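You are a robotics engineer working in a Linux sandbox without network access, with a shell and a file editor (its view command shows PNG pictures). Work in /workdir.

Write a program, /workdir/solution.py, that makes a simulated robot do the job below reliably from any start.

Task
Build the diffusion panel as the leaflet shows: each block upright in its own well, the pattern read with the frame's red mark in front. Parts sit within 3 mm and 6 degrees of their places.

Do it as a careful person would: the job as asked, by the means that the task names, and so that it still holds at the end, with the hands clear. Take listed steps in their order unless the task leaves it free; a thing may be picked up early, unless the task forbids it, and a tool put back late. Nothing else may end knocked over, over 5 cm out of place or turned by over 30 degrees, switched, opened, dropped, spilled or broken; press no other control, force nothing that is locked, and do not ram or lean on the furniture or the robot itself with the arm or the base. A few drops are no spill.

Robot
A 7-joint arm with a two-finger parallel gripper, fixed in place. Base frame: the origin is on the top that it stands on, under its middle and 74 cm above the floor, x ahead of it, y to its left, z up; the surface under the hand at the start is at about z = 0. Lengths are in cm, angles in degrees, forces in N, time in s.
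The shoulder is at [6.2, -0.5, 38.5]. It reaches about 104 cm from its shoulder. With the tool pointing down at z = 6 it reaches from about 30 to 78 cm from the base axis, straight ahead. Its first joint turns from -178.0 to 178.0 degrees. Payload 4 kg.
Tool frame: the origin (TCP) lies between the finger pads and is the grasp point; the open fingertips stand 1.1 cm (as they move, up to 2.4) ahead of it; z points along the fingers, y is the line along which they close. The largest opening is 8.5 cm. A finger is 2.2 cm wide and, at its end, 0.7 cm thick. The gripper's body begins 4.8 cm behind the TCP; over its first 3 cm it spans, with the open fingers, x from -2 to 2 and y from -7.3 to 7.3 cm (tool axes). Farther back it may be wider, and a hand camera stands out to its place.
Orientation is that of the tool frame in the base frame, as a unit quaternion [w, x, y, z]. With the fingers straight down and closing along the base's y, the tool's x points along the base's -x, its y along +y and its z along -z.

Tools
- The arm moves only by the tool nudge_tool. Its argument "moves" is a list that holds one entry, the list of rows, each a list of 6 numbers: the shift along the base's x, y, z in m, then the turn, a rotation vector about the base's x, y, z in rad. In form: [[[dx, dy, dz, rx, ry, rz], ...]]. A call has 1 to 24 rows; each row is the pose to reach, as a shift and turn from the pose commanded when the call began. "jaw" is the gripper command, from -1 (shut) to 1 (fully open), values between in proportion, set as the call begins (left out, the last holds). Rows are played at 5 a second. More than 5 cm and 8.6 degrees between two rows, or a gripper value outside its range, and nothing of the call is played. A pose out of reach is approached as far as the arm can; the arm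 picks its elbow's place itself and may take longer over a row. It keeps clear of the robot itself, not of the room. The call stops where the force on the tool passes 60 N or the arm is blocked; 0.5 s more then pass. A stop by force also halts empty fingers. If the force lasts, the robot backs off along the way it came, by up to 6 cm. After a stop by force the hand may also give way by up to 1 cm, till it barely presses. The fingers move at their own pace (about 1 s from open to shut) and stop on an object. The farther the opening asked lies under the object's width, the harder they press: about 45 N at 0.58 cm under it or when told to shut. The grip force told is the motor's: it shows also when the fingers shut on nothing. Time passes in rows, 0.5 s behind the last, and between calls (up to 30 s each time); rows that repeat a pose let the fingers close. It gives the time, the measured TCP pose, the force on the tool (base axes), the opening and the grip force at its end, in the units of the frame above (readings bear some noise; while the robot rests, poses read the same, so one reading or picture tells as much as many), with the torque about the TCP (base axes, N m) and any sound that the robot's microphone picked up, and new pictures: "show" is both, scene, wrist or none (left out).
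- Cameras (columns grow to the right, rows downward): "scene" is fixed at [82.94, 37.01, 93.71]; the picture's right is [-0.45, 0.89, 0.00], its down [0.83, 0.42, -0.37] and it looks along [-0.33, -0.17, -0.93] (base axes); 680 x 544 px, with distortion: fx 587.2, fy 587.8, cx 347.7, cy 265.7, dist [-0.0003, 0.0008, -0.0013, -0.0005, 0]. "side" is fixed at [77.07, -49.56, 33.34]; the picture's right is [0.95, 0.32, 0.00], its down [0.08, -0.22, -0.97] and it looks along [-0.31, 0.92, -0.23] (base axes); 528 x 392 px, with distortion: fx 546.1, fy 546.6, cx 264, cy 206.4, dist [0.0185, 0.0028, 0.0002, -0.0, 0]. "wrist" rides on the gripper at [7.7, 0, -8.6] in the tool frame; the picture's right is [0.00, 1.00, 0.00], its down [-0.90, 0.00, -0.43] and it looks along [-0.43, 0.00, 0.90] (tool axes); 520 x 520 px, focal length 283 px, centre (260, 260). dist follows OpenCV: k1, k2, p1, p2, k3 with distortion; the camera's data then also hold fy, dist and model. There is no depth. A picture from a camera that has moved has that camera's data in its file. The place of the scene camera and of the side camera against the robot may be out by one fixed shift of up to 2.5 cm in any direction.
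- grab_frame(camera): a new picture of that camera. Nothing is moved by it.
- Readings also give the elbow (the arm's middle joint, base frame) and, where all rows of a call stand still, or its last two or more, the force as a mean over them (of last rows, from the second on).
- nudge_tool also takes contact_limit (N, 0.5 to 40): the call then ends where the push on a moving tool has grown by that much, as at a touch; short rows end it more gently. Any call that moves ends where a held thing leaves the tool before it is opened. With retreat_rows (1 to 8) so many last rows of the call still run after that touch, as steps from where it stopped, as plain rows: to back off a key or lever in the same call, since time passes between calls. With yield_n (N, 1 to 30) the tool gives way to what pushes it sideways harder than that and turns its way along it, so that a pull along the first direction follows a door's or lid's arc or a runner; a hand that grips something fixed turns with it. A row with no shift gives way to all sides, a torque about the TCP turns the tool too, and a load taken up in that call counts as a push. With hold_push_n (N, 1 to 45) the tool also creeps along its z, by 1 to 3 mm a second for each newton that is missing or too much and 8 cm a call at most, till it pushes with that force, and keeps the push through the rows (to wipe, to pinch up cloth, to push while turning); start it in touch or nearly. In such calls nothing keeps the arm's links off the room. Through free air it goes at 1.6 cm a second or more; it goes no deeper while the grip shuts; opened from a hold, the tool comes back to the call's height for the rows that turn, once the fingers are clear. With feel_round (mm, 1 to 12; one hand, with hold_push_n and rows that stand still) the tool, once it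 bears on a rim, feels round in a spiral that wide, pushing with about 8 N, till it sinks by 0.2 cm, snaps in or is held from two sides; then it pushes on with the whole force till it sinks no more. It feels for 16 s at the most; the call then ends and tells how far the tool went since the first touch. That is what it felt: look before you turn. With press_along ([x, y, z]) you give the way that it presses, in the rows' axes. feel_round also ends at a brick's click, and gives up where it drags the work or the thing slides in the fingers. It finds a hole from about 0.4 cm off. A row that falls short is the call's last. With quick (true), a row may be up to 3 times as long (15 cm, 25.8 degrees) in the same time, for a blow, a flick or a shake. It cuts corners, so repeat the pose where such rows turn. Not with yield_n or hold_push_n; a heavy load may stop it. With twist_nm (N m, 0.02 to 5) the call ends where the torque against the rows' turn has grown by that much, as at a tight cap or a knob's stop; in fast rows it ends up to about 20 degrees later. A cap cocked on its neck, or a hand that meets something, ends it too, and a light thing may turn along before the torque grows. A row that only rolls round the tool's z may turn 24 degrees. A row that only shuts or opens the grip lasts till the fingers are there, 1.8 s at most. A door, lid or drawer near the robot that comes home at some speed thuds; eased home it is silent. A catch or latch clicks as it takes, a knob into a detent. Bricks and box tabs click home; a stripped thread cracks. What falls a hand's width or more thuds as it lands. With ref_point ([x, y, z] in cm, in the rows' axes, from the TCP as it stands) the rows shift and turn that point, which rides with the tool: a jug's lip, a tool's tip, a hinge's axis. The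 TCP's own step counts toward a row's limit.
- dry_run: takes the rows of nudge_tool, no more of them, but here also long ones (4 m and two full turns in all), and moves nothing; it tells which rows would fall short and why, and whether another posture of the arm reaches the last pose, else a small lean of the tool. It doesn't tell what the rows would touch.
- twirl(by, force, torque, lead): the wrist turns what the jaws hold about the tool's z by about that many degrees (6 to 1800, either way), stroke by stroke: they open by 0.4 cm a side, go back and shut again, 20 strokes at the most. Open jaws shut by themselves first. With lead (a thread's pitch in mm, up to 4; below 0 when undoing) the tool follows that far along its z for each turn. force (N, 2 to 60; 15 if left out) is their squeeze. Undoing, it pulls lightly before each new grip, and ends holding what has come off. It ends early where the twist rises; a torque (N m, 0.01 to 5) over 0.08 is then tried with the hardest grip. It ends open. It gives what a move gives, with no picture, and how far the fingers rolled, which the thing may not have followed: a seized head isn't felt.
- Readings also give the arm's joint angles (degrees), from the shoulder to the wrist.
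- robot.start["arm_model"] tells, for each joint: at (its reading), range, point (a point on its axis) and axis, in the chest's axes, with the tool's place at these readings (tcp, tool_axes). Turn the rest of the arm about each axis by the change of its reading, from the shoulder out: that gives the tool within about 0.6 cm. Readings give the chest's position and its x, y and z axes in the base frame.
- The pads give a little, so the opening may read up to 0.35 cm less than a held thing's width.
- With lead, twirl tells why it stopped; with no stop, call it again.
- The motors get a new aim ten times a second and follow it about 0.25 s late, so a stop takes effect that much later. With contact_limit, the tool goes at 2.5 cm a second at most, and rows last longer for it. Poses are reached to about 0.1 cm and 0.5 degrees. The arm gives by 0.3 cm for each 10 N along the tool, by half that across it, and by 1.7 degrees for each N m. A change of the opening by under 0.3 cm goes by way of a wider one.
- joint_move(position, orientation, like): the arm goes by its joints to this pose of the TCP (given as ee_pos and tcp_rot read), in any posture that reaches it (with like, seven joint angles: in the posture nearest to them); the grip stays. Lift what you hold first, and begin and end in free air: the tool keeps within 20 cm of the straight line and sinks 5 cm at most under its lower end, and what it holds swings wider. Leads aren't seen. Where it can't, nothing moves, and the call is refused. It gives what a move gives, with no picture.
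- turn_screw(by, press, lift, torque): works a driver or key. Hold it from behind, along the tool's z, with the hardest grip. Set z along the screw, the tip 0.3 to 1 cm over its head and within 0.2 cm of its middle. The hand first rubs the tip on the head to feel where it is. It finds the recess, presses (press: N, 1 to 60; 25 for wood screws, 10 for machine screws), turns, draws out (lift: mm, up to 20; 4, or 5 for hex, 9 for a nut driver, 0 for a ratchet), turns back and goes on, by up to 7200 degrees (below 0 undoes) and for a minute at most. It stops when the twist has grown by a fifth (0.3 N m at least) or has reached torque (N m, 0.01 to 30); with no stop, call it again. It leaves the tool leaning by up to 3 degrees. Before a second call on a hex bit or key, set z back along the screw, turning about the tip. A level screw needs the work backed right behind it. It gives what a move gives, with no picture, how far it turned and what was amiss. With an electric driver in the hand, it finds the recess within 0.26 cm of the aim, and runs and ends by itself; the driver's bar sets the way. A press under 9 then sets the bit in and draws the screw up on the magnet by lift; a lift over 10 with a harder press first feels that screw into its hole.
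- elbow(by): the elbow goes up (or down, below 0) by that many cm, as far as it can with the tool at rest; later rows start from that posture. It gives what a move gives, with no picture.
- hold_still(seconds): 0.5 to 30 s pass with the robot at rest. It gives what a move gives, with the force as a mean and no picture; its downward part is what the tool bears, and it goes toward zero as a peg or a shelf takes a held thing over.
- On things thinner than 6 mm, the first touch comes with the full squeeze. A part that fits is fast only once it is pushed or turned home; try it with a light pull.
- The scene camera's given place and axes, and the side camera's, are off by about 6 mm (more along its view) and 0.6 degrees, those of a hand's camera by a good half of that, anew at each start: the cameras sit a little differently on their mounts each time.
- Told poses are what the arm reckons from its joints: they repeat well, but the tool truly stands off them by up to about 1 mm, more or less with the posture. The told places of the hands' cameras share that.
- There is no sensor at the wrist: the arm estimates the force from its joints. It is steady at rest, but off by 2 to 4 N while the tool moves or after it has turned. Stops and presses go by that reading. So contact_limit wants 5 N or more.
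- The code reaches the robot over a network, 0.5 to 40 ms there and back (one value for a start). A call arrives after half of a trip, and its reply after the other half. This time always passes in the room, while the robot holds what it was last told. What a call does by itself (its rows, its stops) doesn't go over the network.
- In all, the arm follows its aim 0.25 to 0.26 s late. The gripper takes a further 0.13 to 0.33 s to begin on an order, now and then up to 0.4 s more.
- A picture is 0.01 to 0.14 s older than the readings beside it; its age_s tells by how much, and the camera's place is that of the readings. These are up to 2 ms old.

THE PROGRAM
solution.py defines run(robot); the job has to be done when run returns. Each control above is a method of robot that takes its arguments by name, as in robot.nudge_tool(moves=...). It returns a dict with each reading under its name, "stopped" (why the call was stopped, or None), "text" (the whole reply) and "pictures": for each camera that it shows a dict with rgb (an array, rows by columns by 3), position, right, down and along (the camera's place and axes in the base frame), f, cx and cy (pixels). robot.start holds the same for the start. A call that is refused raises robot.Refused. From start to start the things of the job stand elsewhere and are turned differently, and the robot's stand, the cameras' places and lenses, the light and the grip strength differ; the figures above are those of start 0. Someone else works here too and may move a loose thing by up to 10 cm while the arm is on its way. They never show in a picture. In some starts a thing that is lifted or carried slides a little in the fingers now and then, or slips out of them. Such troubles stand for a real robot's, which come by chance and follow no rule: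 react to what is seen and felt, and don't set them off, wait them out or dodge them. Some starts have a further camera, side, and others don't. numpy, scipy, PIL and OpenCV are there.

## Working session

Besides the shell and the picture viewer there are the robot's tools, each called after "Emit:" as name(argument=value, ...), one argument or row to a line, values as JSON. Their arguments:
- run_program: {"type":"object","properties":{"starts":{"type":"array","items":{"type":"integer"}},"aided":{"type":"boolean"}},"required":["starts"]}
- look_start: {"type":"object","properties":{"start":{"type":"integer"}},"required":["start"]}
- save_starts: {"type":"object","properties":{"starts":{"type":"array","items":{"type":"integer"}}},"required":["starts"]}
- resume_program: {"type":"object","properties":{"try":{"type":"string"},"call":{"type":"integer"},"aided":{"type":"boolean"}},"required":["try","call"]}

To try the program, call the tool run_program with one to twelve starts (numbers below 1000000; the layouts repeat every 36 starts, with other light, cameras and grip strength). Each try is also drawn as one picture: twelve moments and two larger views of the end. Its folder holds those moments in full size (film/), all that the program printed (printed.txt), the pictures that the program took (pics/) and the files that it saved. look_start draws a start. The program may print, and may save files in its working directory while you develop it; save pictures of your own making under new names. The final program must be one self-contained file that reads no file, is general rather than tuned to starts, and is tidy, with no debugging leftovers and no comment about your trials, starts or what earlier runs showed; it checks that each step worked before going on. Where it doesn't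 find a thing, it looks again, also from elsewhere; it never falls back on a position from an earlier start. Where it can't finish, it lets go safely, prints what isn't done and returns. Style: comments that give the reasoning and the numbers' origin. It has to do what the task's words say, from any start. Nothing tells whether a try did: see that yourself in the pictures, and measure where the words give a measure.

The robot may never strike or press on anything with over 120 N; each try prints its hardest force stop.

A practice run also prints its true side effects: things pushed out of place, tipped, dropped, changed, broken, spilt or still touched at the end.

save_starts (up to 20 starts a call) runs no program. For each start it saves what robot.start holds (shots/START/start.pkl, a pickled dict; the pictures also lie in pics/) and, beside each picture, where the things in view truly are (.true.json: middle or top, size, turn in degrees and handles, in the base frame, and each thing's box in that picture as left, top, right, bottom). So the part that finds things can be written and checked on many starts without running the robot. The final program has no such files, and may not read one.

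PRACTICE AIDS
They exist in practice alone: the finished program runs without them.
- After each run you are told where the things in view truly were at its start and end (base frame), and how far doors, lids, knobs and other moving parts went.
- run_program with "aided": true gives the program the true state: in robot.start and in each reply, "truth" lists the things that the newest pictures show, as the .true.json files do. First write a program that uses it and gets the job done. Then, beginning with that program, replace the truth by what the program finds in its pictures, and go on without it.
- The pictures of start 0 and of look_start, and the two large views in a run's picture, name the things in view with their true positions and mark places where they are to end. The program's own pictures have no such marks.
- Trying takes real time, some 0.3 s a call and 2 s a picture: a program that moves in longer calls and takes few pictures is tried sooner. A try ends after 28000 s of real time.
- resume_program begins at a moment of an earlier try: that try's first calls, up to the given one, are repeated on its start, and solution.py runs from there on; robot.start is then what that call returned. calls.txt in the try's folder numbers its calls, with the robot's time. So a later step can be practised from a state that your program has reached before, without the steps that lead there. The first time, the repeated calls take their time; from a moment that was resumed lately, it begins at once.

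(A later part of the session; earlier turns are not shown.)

View /workdir/dev/sheet0.png

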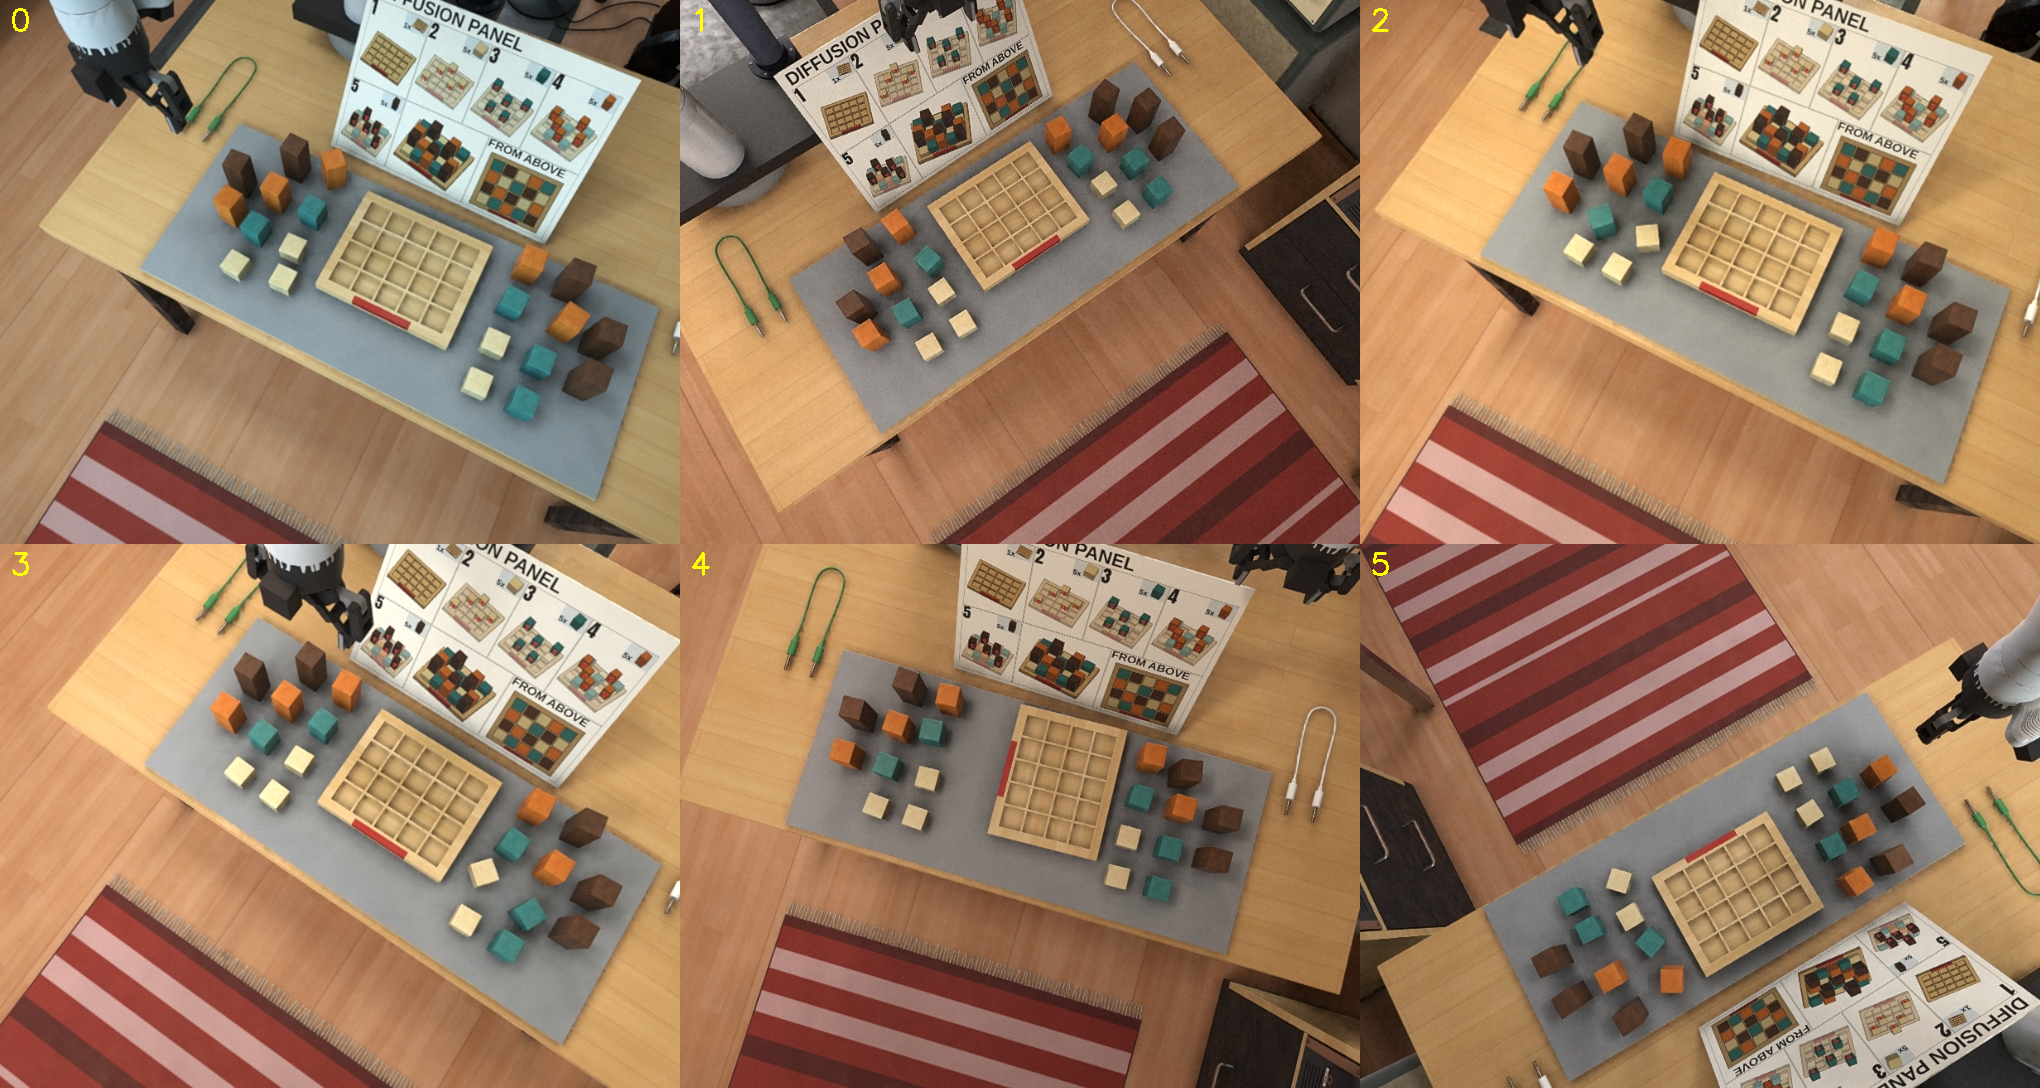

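View /workdir/dev/sheet1.png

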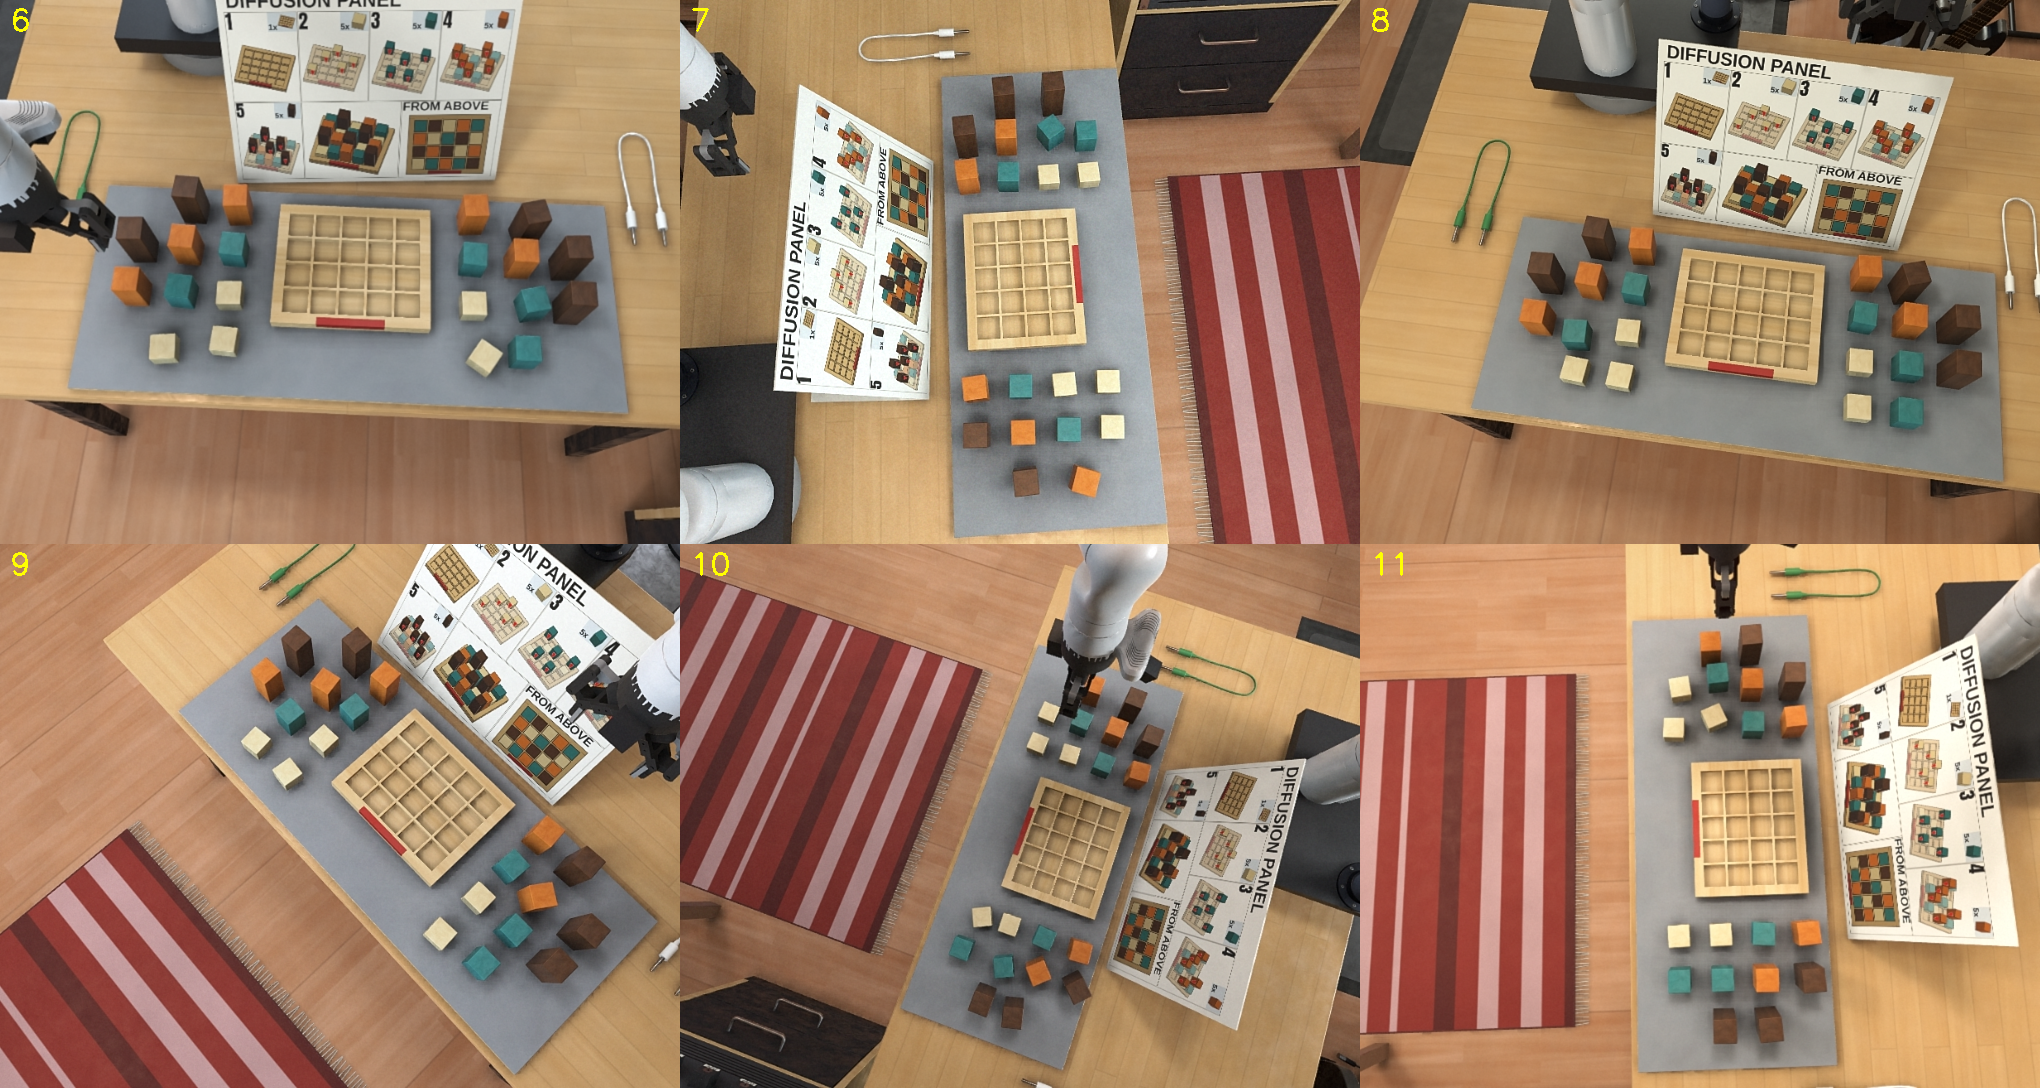

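View /workdir/dev/sheet2.png

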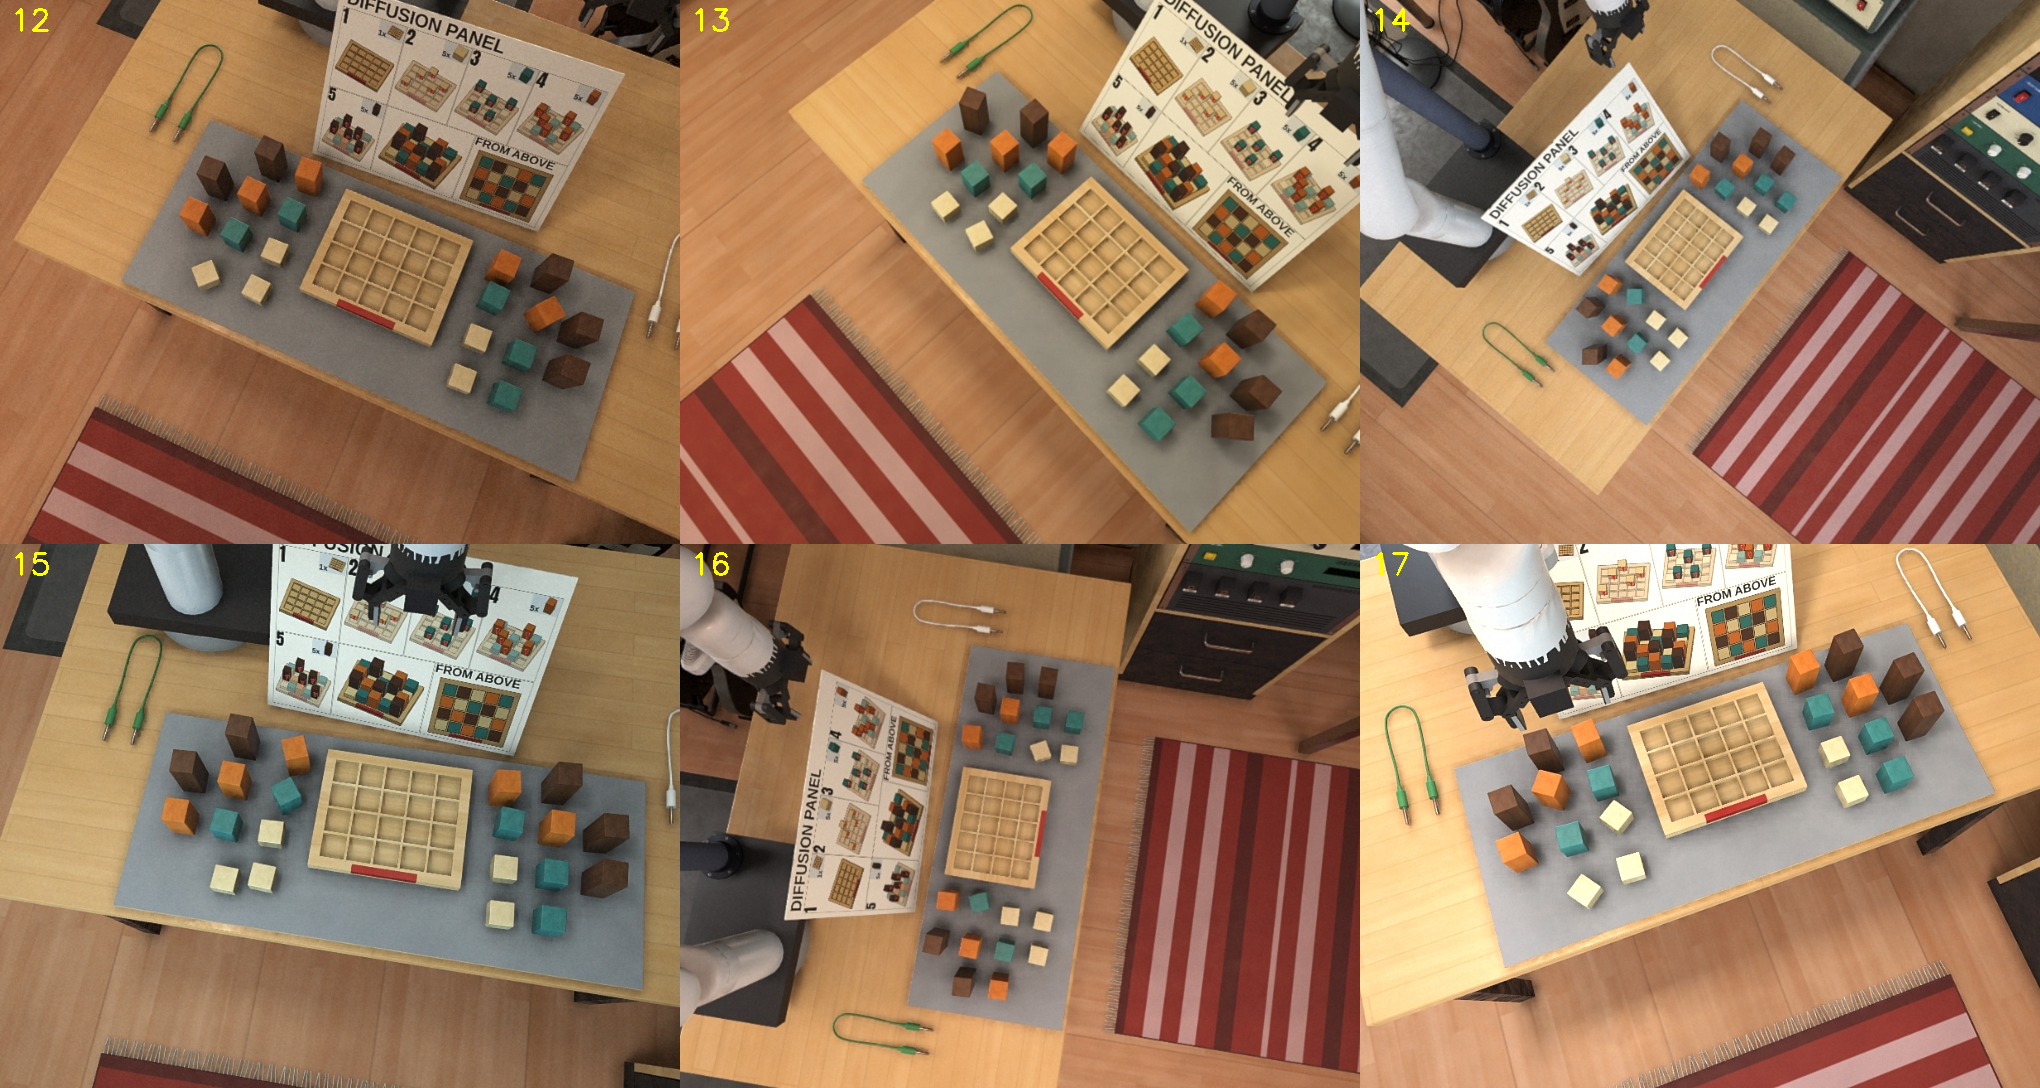

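View /workdir/dev/sheet3.png

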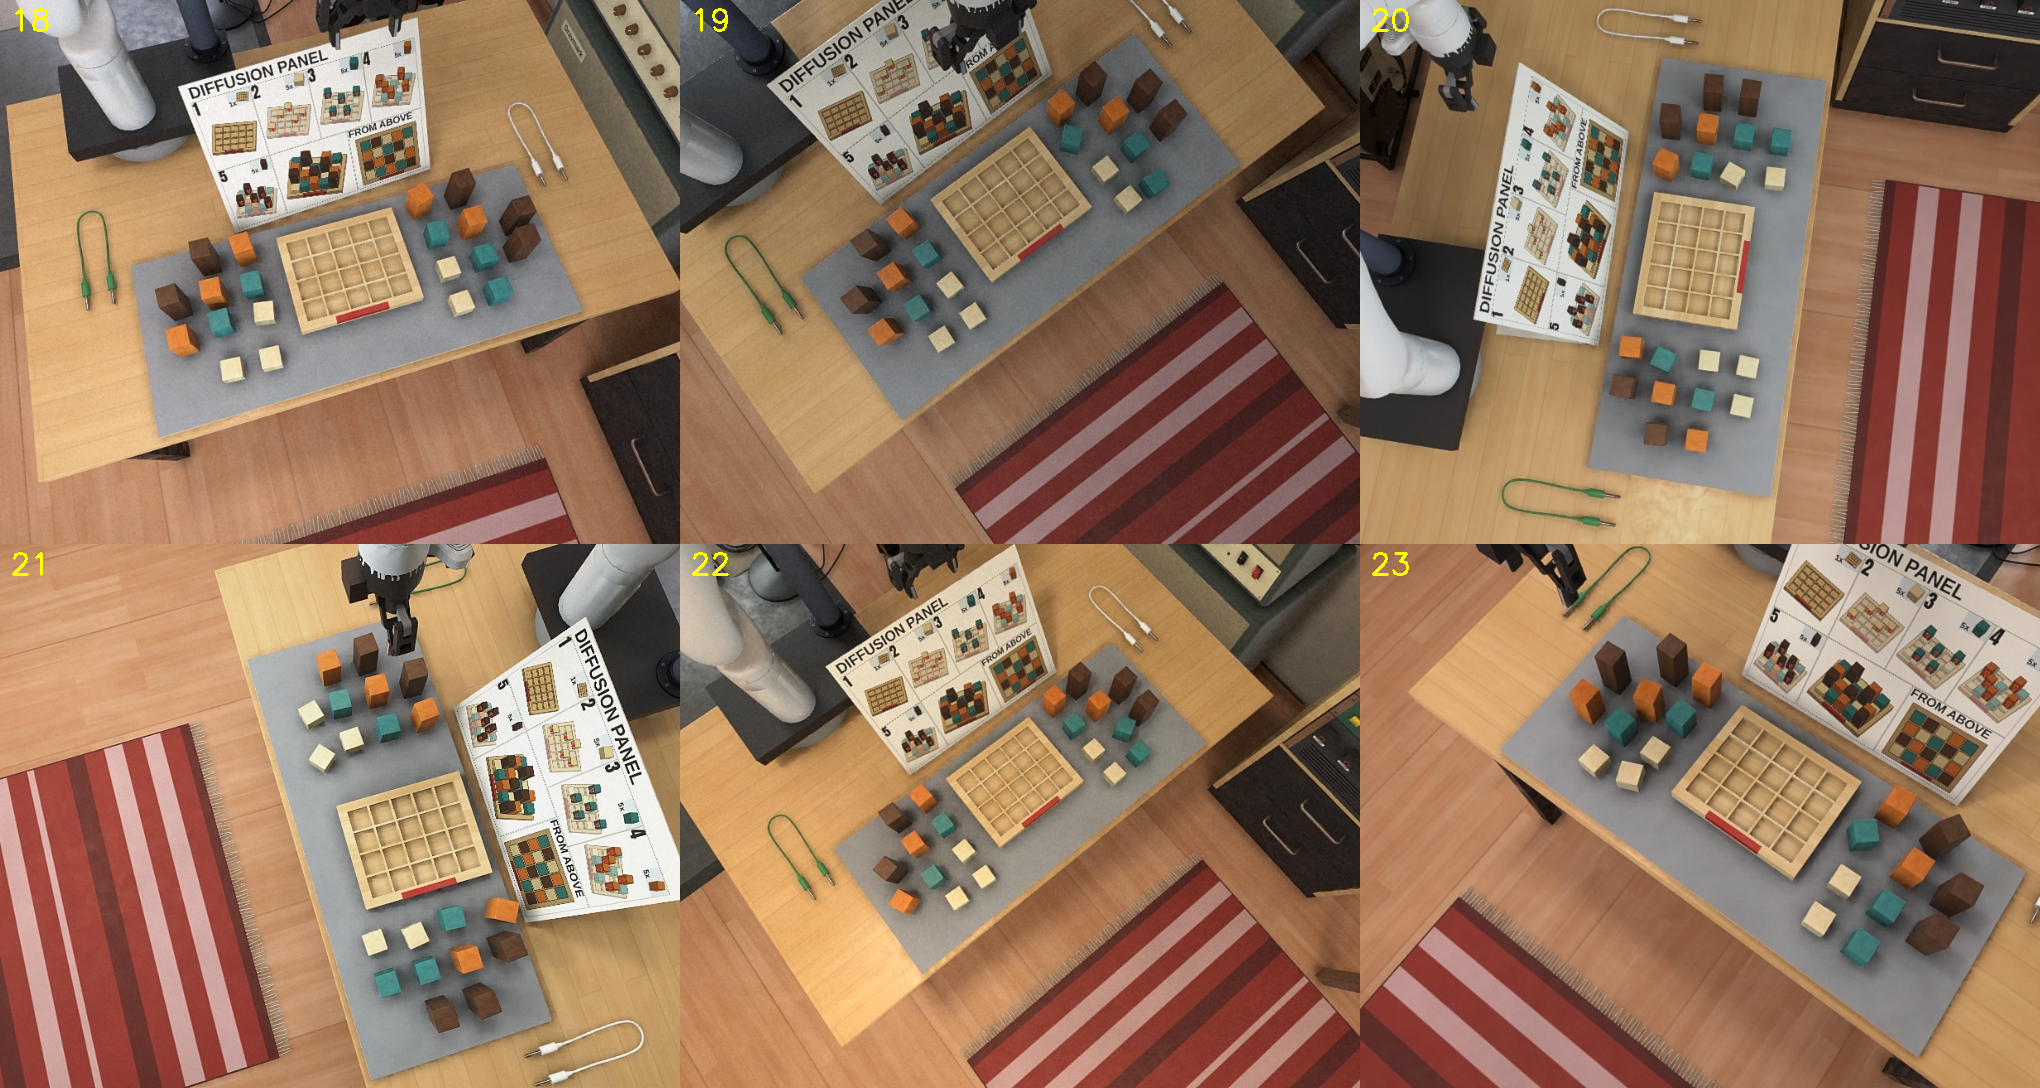

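View /workdir/dev/sheet5.png

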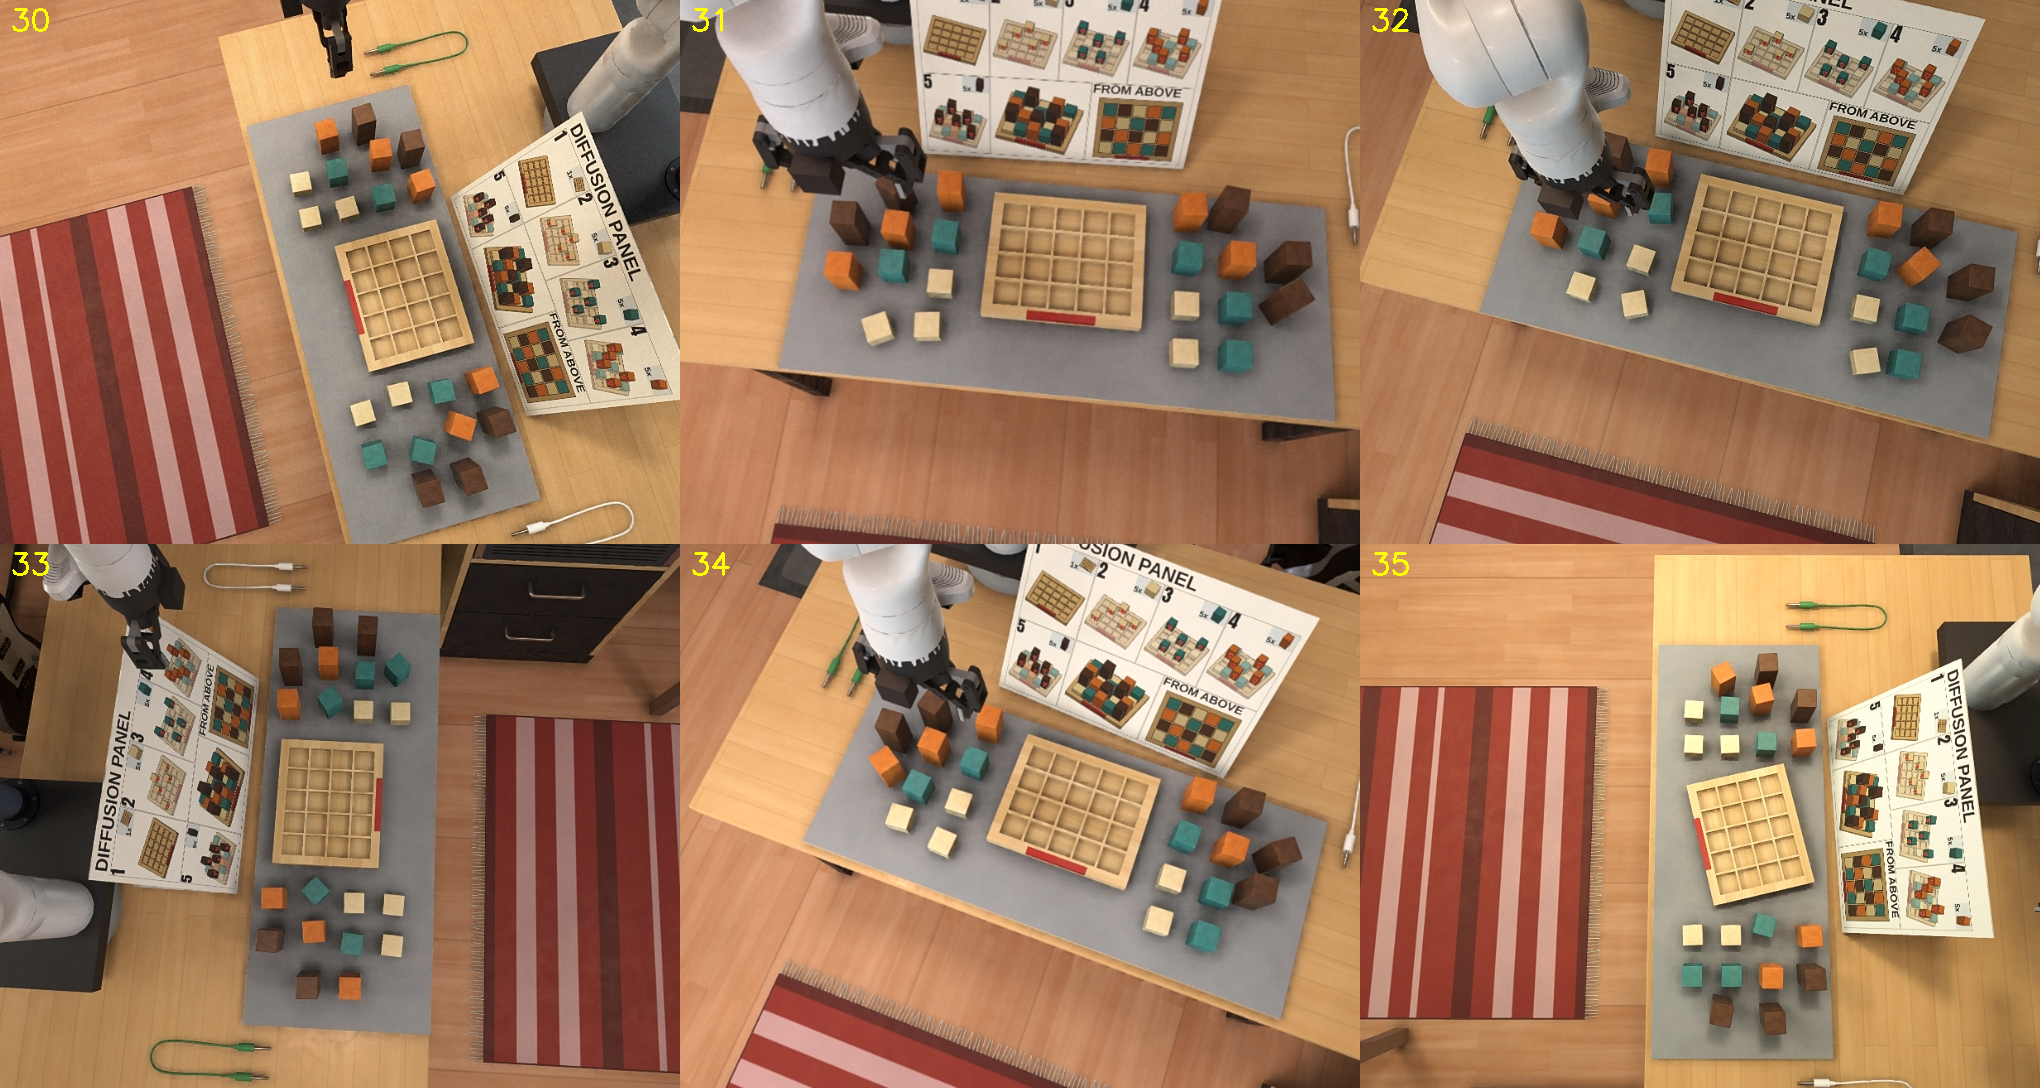

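```bash
cd /workdir; cat > dev/z.py <<'E'
import pickle,cv2,numpy as np,json
def L(s,c='scene'): return pickle.load(open(f'shots/{s}/start.pkl','rb'))['pictures'][c]['rgb'][:,:,::-1].copy()
a=cv2.resize(L(6)[0:190,210:530],None,fx=4.5,fy=4.5,interpolation=cv2.INTER_CUBIC)
cv2.imwrite('dev/a.png',a)
ims=[cv2.resize(L(s,'side'),(528,392)) for s in [1,4,6,7,15,21]]
cv2.imwrite('dev/b.png',np.vstack([np.hstack(ims[:3]),np.hstack(ims[3:])]))
E
python3 dev/z.py
```

```text
(no output)
```

View /workdir/dev/a.png

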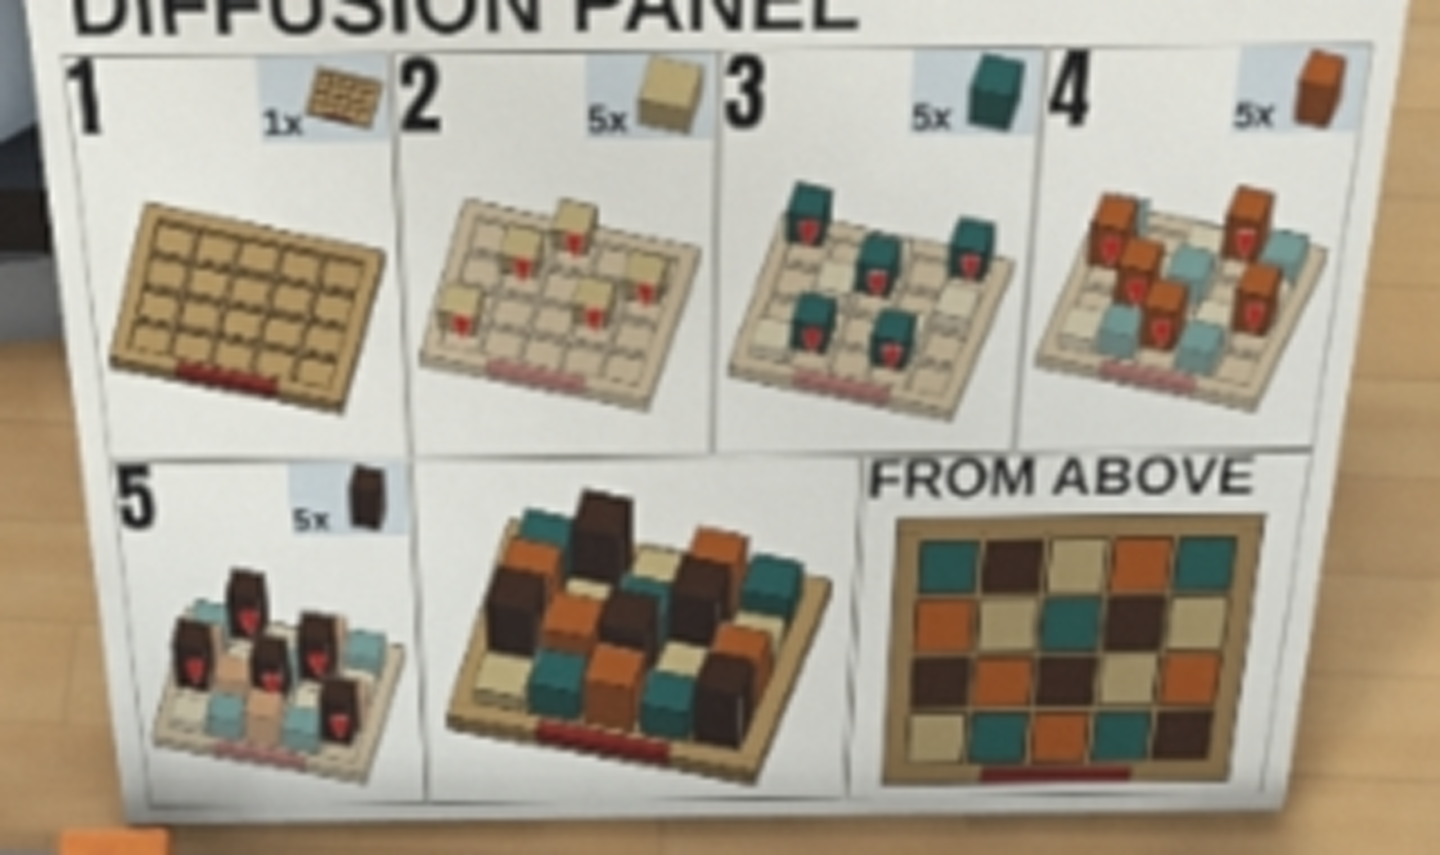

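View /workdir/dev/b.png

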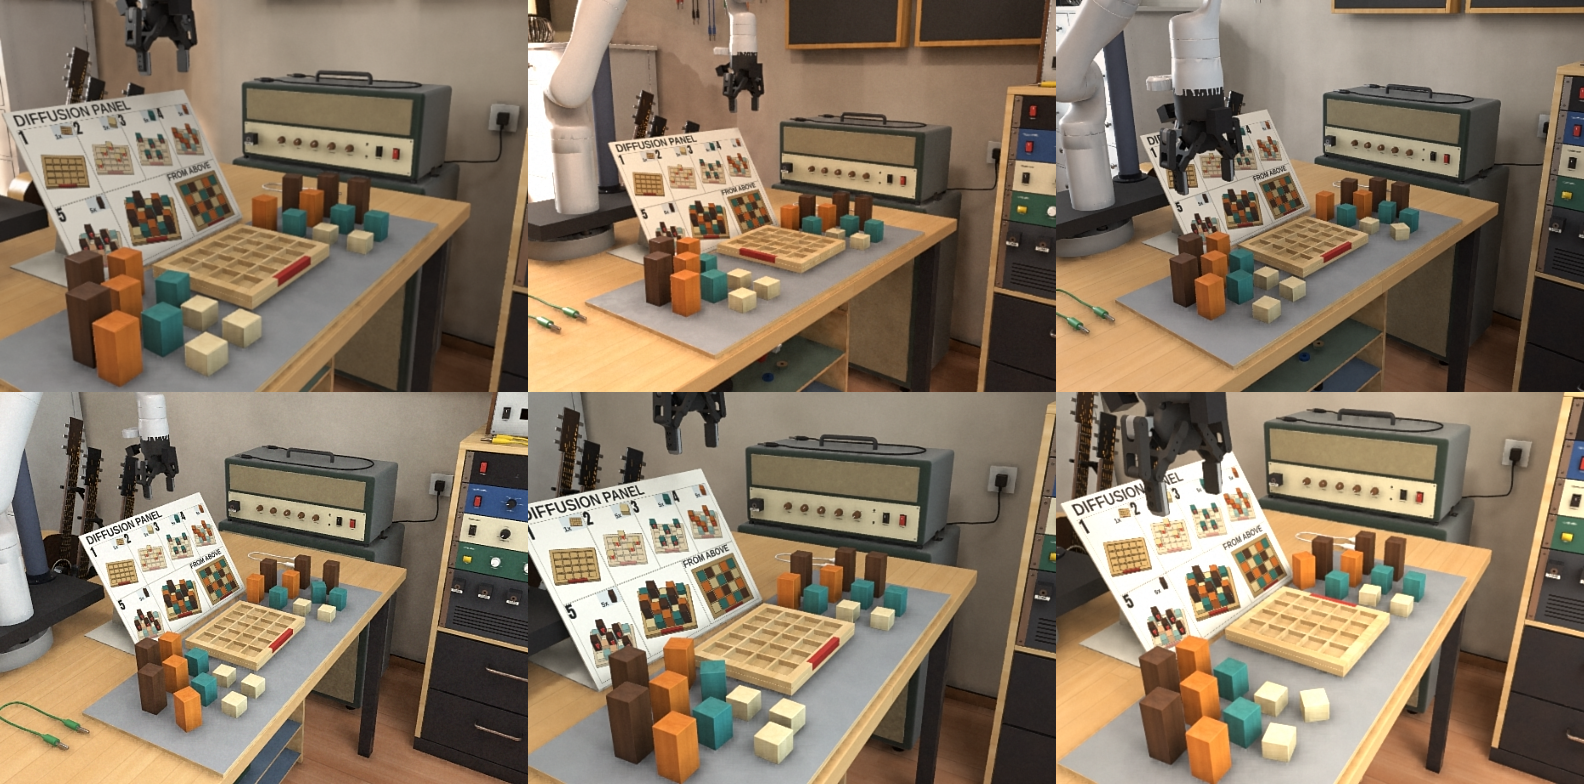

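```bash
cd /workdir; python3 - <<'E'
import pickle,numpy as np
for s in range(36):
    d=pickle.load(open(f'shots/{s}/start.pkl','rb'))
    p=d['ee_pos']; print(s,round(np.degrees(np.arctan2(p[1],p[0]))),d['joint angles'],d['elbow'])
E
cat > solution.py <<'E'
import numpy as np, pickle, time
from scipy.spatial.transform import Rotation as Rot
def R_of(r):
    w,x,y,z=r['tcp_rot']; return Rot.from_quat([x,y,z,w]).as_matrix()
def down(yaw):
    c,s=np.cos(np.radians(yaw)),np.sin(np.radians(yaw))
    return np.array([[c,s,0],[s,-c,0],[0,0,-1.]])
def run(robot):
    st={'r':robot.start,'yaw':180.}
    log=[]
    def go(p,yaw,show=None,jaw=None):
        r=st['r']; p0=np.array(r['ee_pos']); R0=R_of(r); p=np.array(p,float)
        n=int(max(np.linalg.norm(p-p0)/4,abs(yaw-st['yaw'])/8,1))+1
        poses=[(p0+(p-p0)*k/n,down(st['yaw']+(yaw-st['yaw'])*k/n)) for k in range(1,n+1)]
        while poses:
            ch,poses=poses[:24],poses[24:]
            rows=[[*((q-p0)/100).tolist(),*Rot.from_matrix(R@R0.T).as_rotvec().tolist()] for q,R in ch]
            kw={}
            if show and not poses: kw['show']=show
            if jaw is not None: kw['jaw']=jaw
            t=time.time()
            r=robot.nudge_tool(moves=[rows],**kw)
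            p0,R0=ch[-1]
        st['r']=r; st['yaw']=yaw
        print(p,yaw,'->',r['ee_pos'],np.degrees(Rot.from_matrix(R_of(r)@down(yaw).T).as_rotvec()).round(2),r['joint angles'],r['time_s'],r['stopped'],r['force'],r['width'],round(time.time()-t,2))
        if show: log.append(r)
        return r
    F=[t for t in robot.start['truth'] if 'frame' in t['name']][0]
    c=np.array(F['centre'][:2])
    p=np.array(robot.start['ee_pos'])
    go([p[0],p[1],38],180)
    go([c[0],c[1],38],180,'both')
    j7=st['r']['joint angles'][6]
    print(st['r']['text'])
    print({k:v for k,v in st['r'].items() if k not in('pictures','truth','text')})
    if j7<0: st['yaw']=-180.
    def view(xy,z,yaw,show='wrist'):
        d=np.array([np.cos(np.radians(yaw)),np.sin(np.radians(yaw))])
        back=(z+8.6-3)*np.tan(np.radians(8))-7.7
        return go([*(np.array(xy)+d*back),z],yaw,show)
    view(c,32,0,'both')
    view(c+[0,-22],30,0,'both')
    view(c+[0,22],30,0)
    view(c,22,0)
    log.append(robot.grab_frame(camera='wrist')); print(log[-1].keys(), log[-1]['text'])
    view(c,22,90)
    view(c,14,90)
    view(c,14,0)
    view(c,14,-90)
    view(c,22,-90)
    go([c[0],c[1],22],-90,'wrist',jaw=0.2)
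    r=robot.hold_still(seconds=1); print(r['text'])
    go([c[0],c[1],22],-90,'wrist',jaw=-1)
    go([c[0],c[1],22],-90,'wrist',jaw=0)
    pickle.dump(log,open('log.pkl','wb'))
E
```

```text
0 -9 [20.8, 35.4, 51.8, 88.5, -28.7, 70.2, -144.2] [29.39, 8.11, 72.51]
1 60 [62.5, 21.5, -5.3, 95.4, 2.2, 63.2, 111.6] [13.59, 13.38, 77.59]
2 -3 [-52.3, 39.4, -82.6, 96.7, 39.8, 80.0, 143.7] [21.21, -21.4, 71.39]
3 11 [-20.4, 21.1, -45.6, 96.0, 15.9, 69.6, 151.2] [19.5, -5.81, 77.88]
4 68 [69.3, 26.4, -7.2, 88.9, 3.5, 65.0, 102.7] [13.1, 17.2, 76.2]
5 -10 [18.1, 35.2, 46.5, 95.3, -28.3, 61.8, -143.1] [29.6, 6.89, 72.59]
6 -6 [22.4, 38.9, 49.8, 90.6, -31.7, 65.5, -145.4] [31.0, 9.49, 70.88]
7 77 [76.5, 29.6, -11.0, 92.7, 6.4, 58.4, 90.5] [11.38, 20.01, 75.11]
8 68 [71.3, 22.2, -5.4, 93.5, 2.2, 64.6, 102.8] [11.61, 14.8, 77.5]
9 49 [54.6, 30.2, 0.8, 80.3, -0.5, 69.5, 126.4] [18.71, 16.91, 74.8]
10 6 [-26.1, 41.9, -59.4, 86.4, 36.9, 72.9, 142.2] [30.49, -12.89, 70.17]
11 -5 [29.3, 34.0, 53.8, 98.6, -30.4, 63.3, -145.9] [27.32, 10.99, 73.1]
12 73 [75.1, 23.4, -7.4, 93.2, 3.2, 63.5, 96.6] [10.81, 15.98, 77.1]
13 58 [59.9, 19.9, -5.9, 95.5, 2.1, 64.7, 113.6] [13.6, 12.09, 78.1]
14 74 [79.9, 34.5, -0.6, 85.7, 0.4, 59.8, 99.4] [10.68, 23.4, 73.19]
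15 57 [61.7, 15.7, -3.7, 99.7, 1.1, 64.7, 114.3] [11.9, 9.79, 79.0]
16 75 [79.5, 29.6, -3.9, 89.2, 2.2, 61.3, 96.1] [10.31, 20.31, 75.1]
17 10 [-26.8, 32.1, -62.0, 89.4, 28.8, 75.9, 141.5] [25.1, -10.61, 74.41]
18 64 [67.6, 23.6, -4.2, 93.0, 1.9, 63.5, 107.8] [12.9, 15.3, 77.09]
19 58 [58.9, 30.1, -7.1, 83.3, 3.9, 66.9, 113.3] [17.29, 17.69, 74.9]
20 77 [78.8, 25.0, -8.3, 94.0, 4.0, 61.3, 91.8] [10.0, 17.19, 76.71]
21 4 [-39.4, 31.9, -67.1, 98.5, 31.0, 70.8, 144.7] [22.2, -14.51, 74.49]
22 71 [73.1, 18.9, -9.1, 114.9, 4.2, 46.5, 95.7] [10.51, 12.82, 78.32]
23 -8 [24.8, 31.3, 52.8, 94.6, -26.6, 67.5, -145.5] [26.58, 8.61, 74.2]
24 37 [33.7, 31.6, -11.2, 84.2, 6.5, 65.0, 134.0] [24.5, 11.69, 74.4]
25 42 [40.3, 25.1, -9.0, 103.4, 4.9, 51.9, 128.7] [19.91, 11.08, 76.62]
26 12 [-17.5, 36.2, -51.3, 91.8, 30.2, 66.8, 139.3] [29.1, -8.11, 72.7]
27 4 [-25.9, 36.0, -53.1, 81.7, 29.0, 76.4, 151.5] [27.49, -11.3, 72.79]
28 44 [44.1, 16.2, -7.1, 105.3, 2.3, 58.6, 127.9] [14.79, 7.71, 78.89]
29 74 [77.5, 21.0, -5.4, 98.1, 2.2, 61.0, 96.4] [9.79, 14.5, 77.81]
30 -10 [22.0, 28.2, 52.1, 88.4, -22.7, 74.4, -147.1] [25.2, 6.89, 75.31]
31 10 [-21.8, 38.3, -60.5, 79.7, 33.2, 80.7, 141.6] [29.51, -10.29, 71.81]
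32 7 [-25.2, 42.3, -60.2, 86.5, 37.7, 73.1, 140.4] [30.92, -12.59, 70.0]
33 56 [59.3, 20.3, -4.4, 95.2, 1.6, 64.5, 116.0] [13.92, 12.32, 78.0]
34 8 [-30.0, 35.6, -63.1, 94.7, 33.3, 70.7, 139.8] [26.4, -12.81, 73.0]
35 76 [77.5, 24.9, -8.7, 93.9, 4.1, 61.4, 92.7] [10.4, 17.1, 76.7]
```

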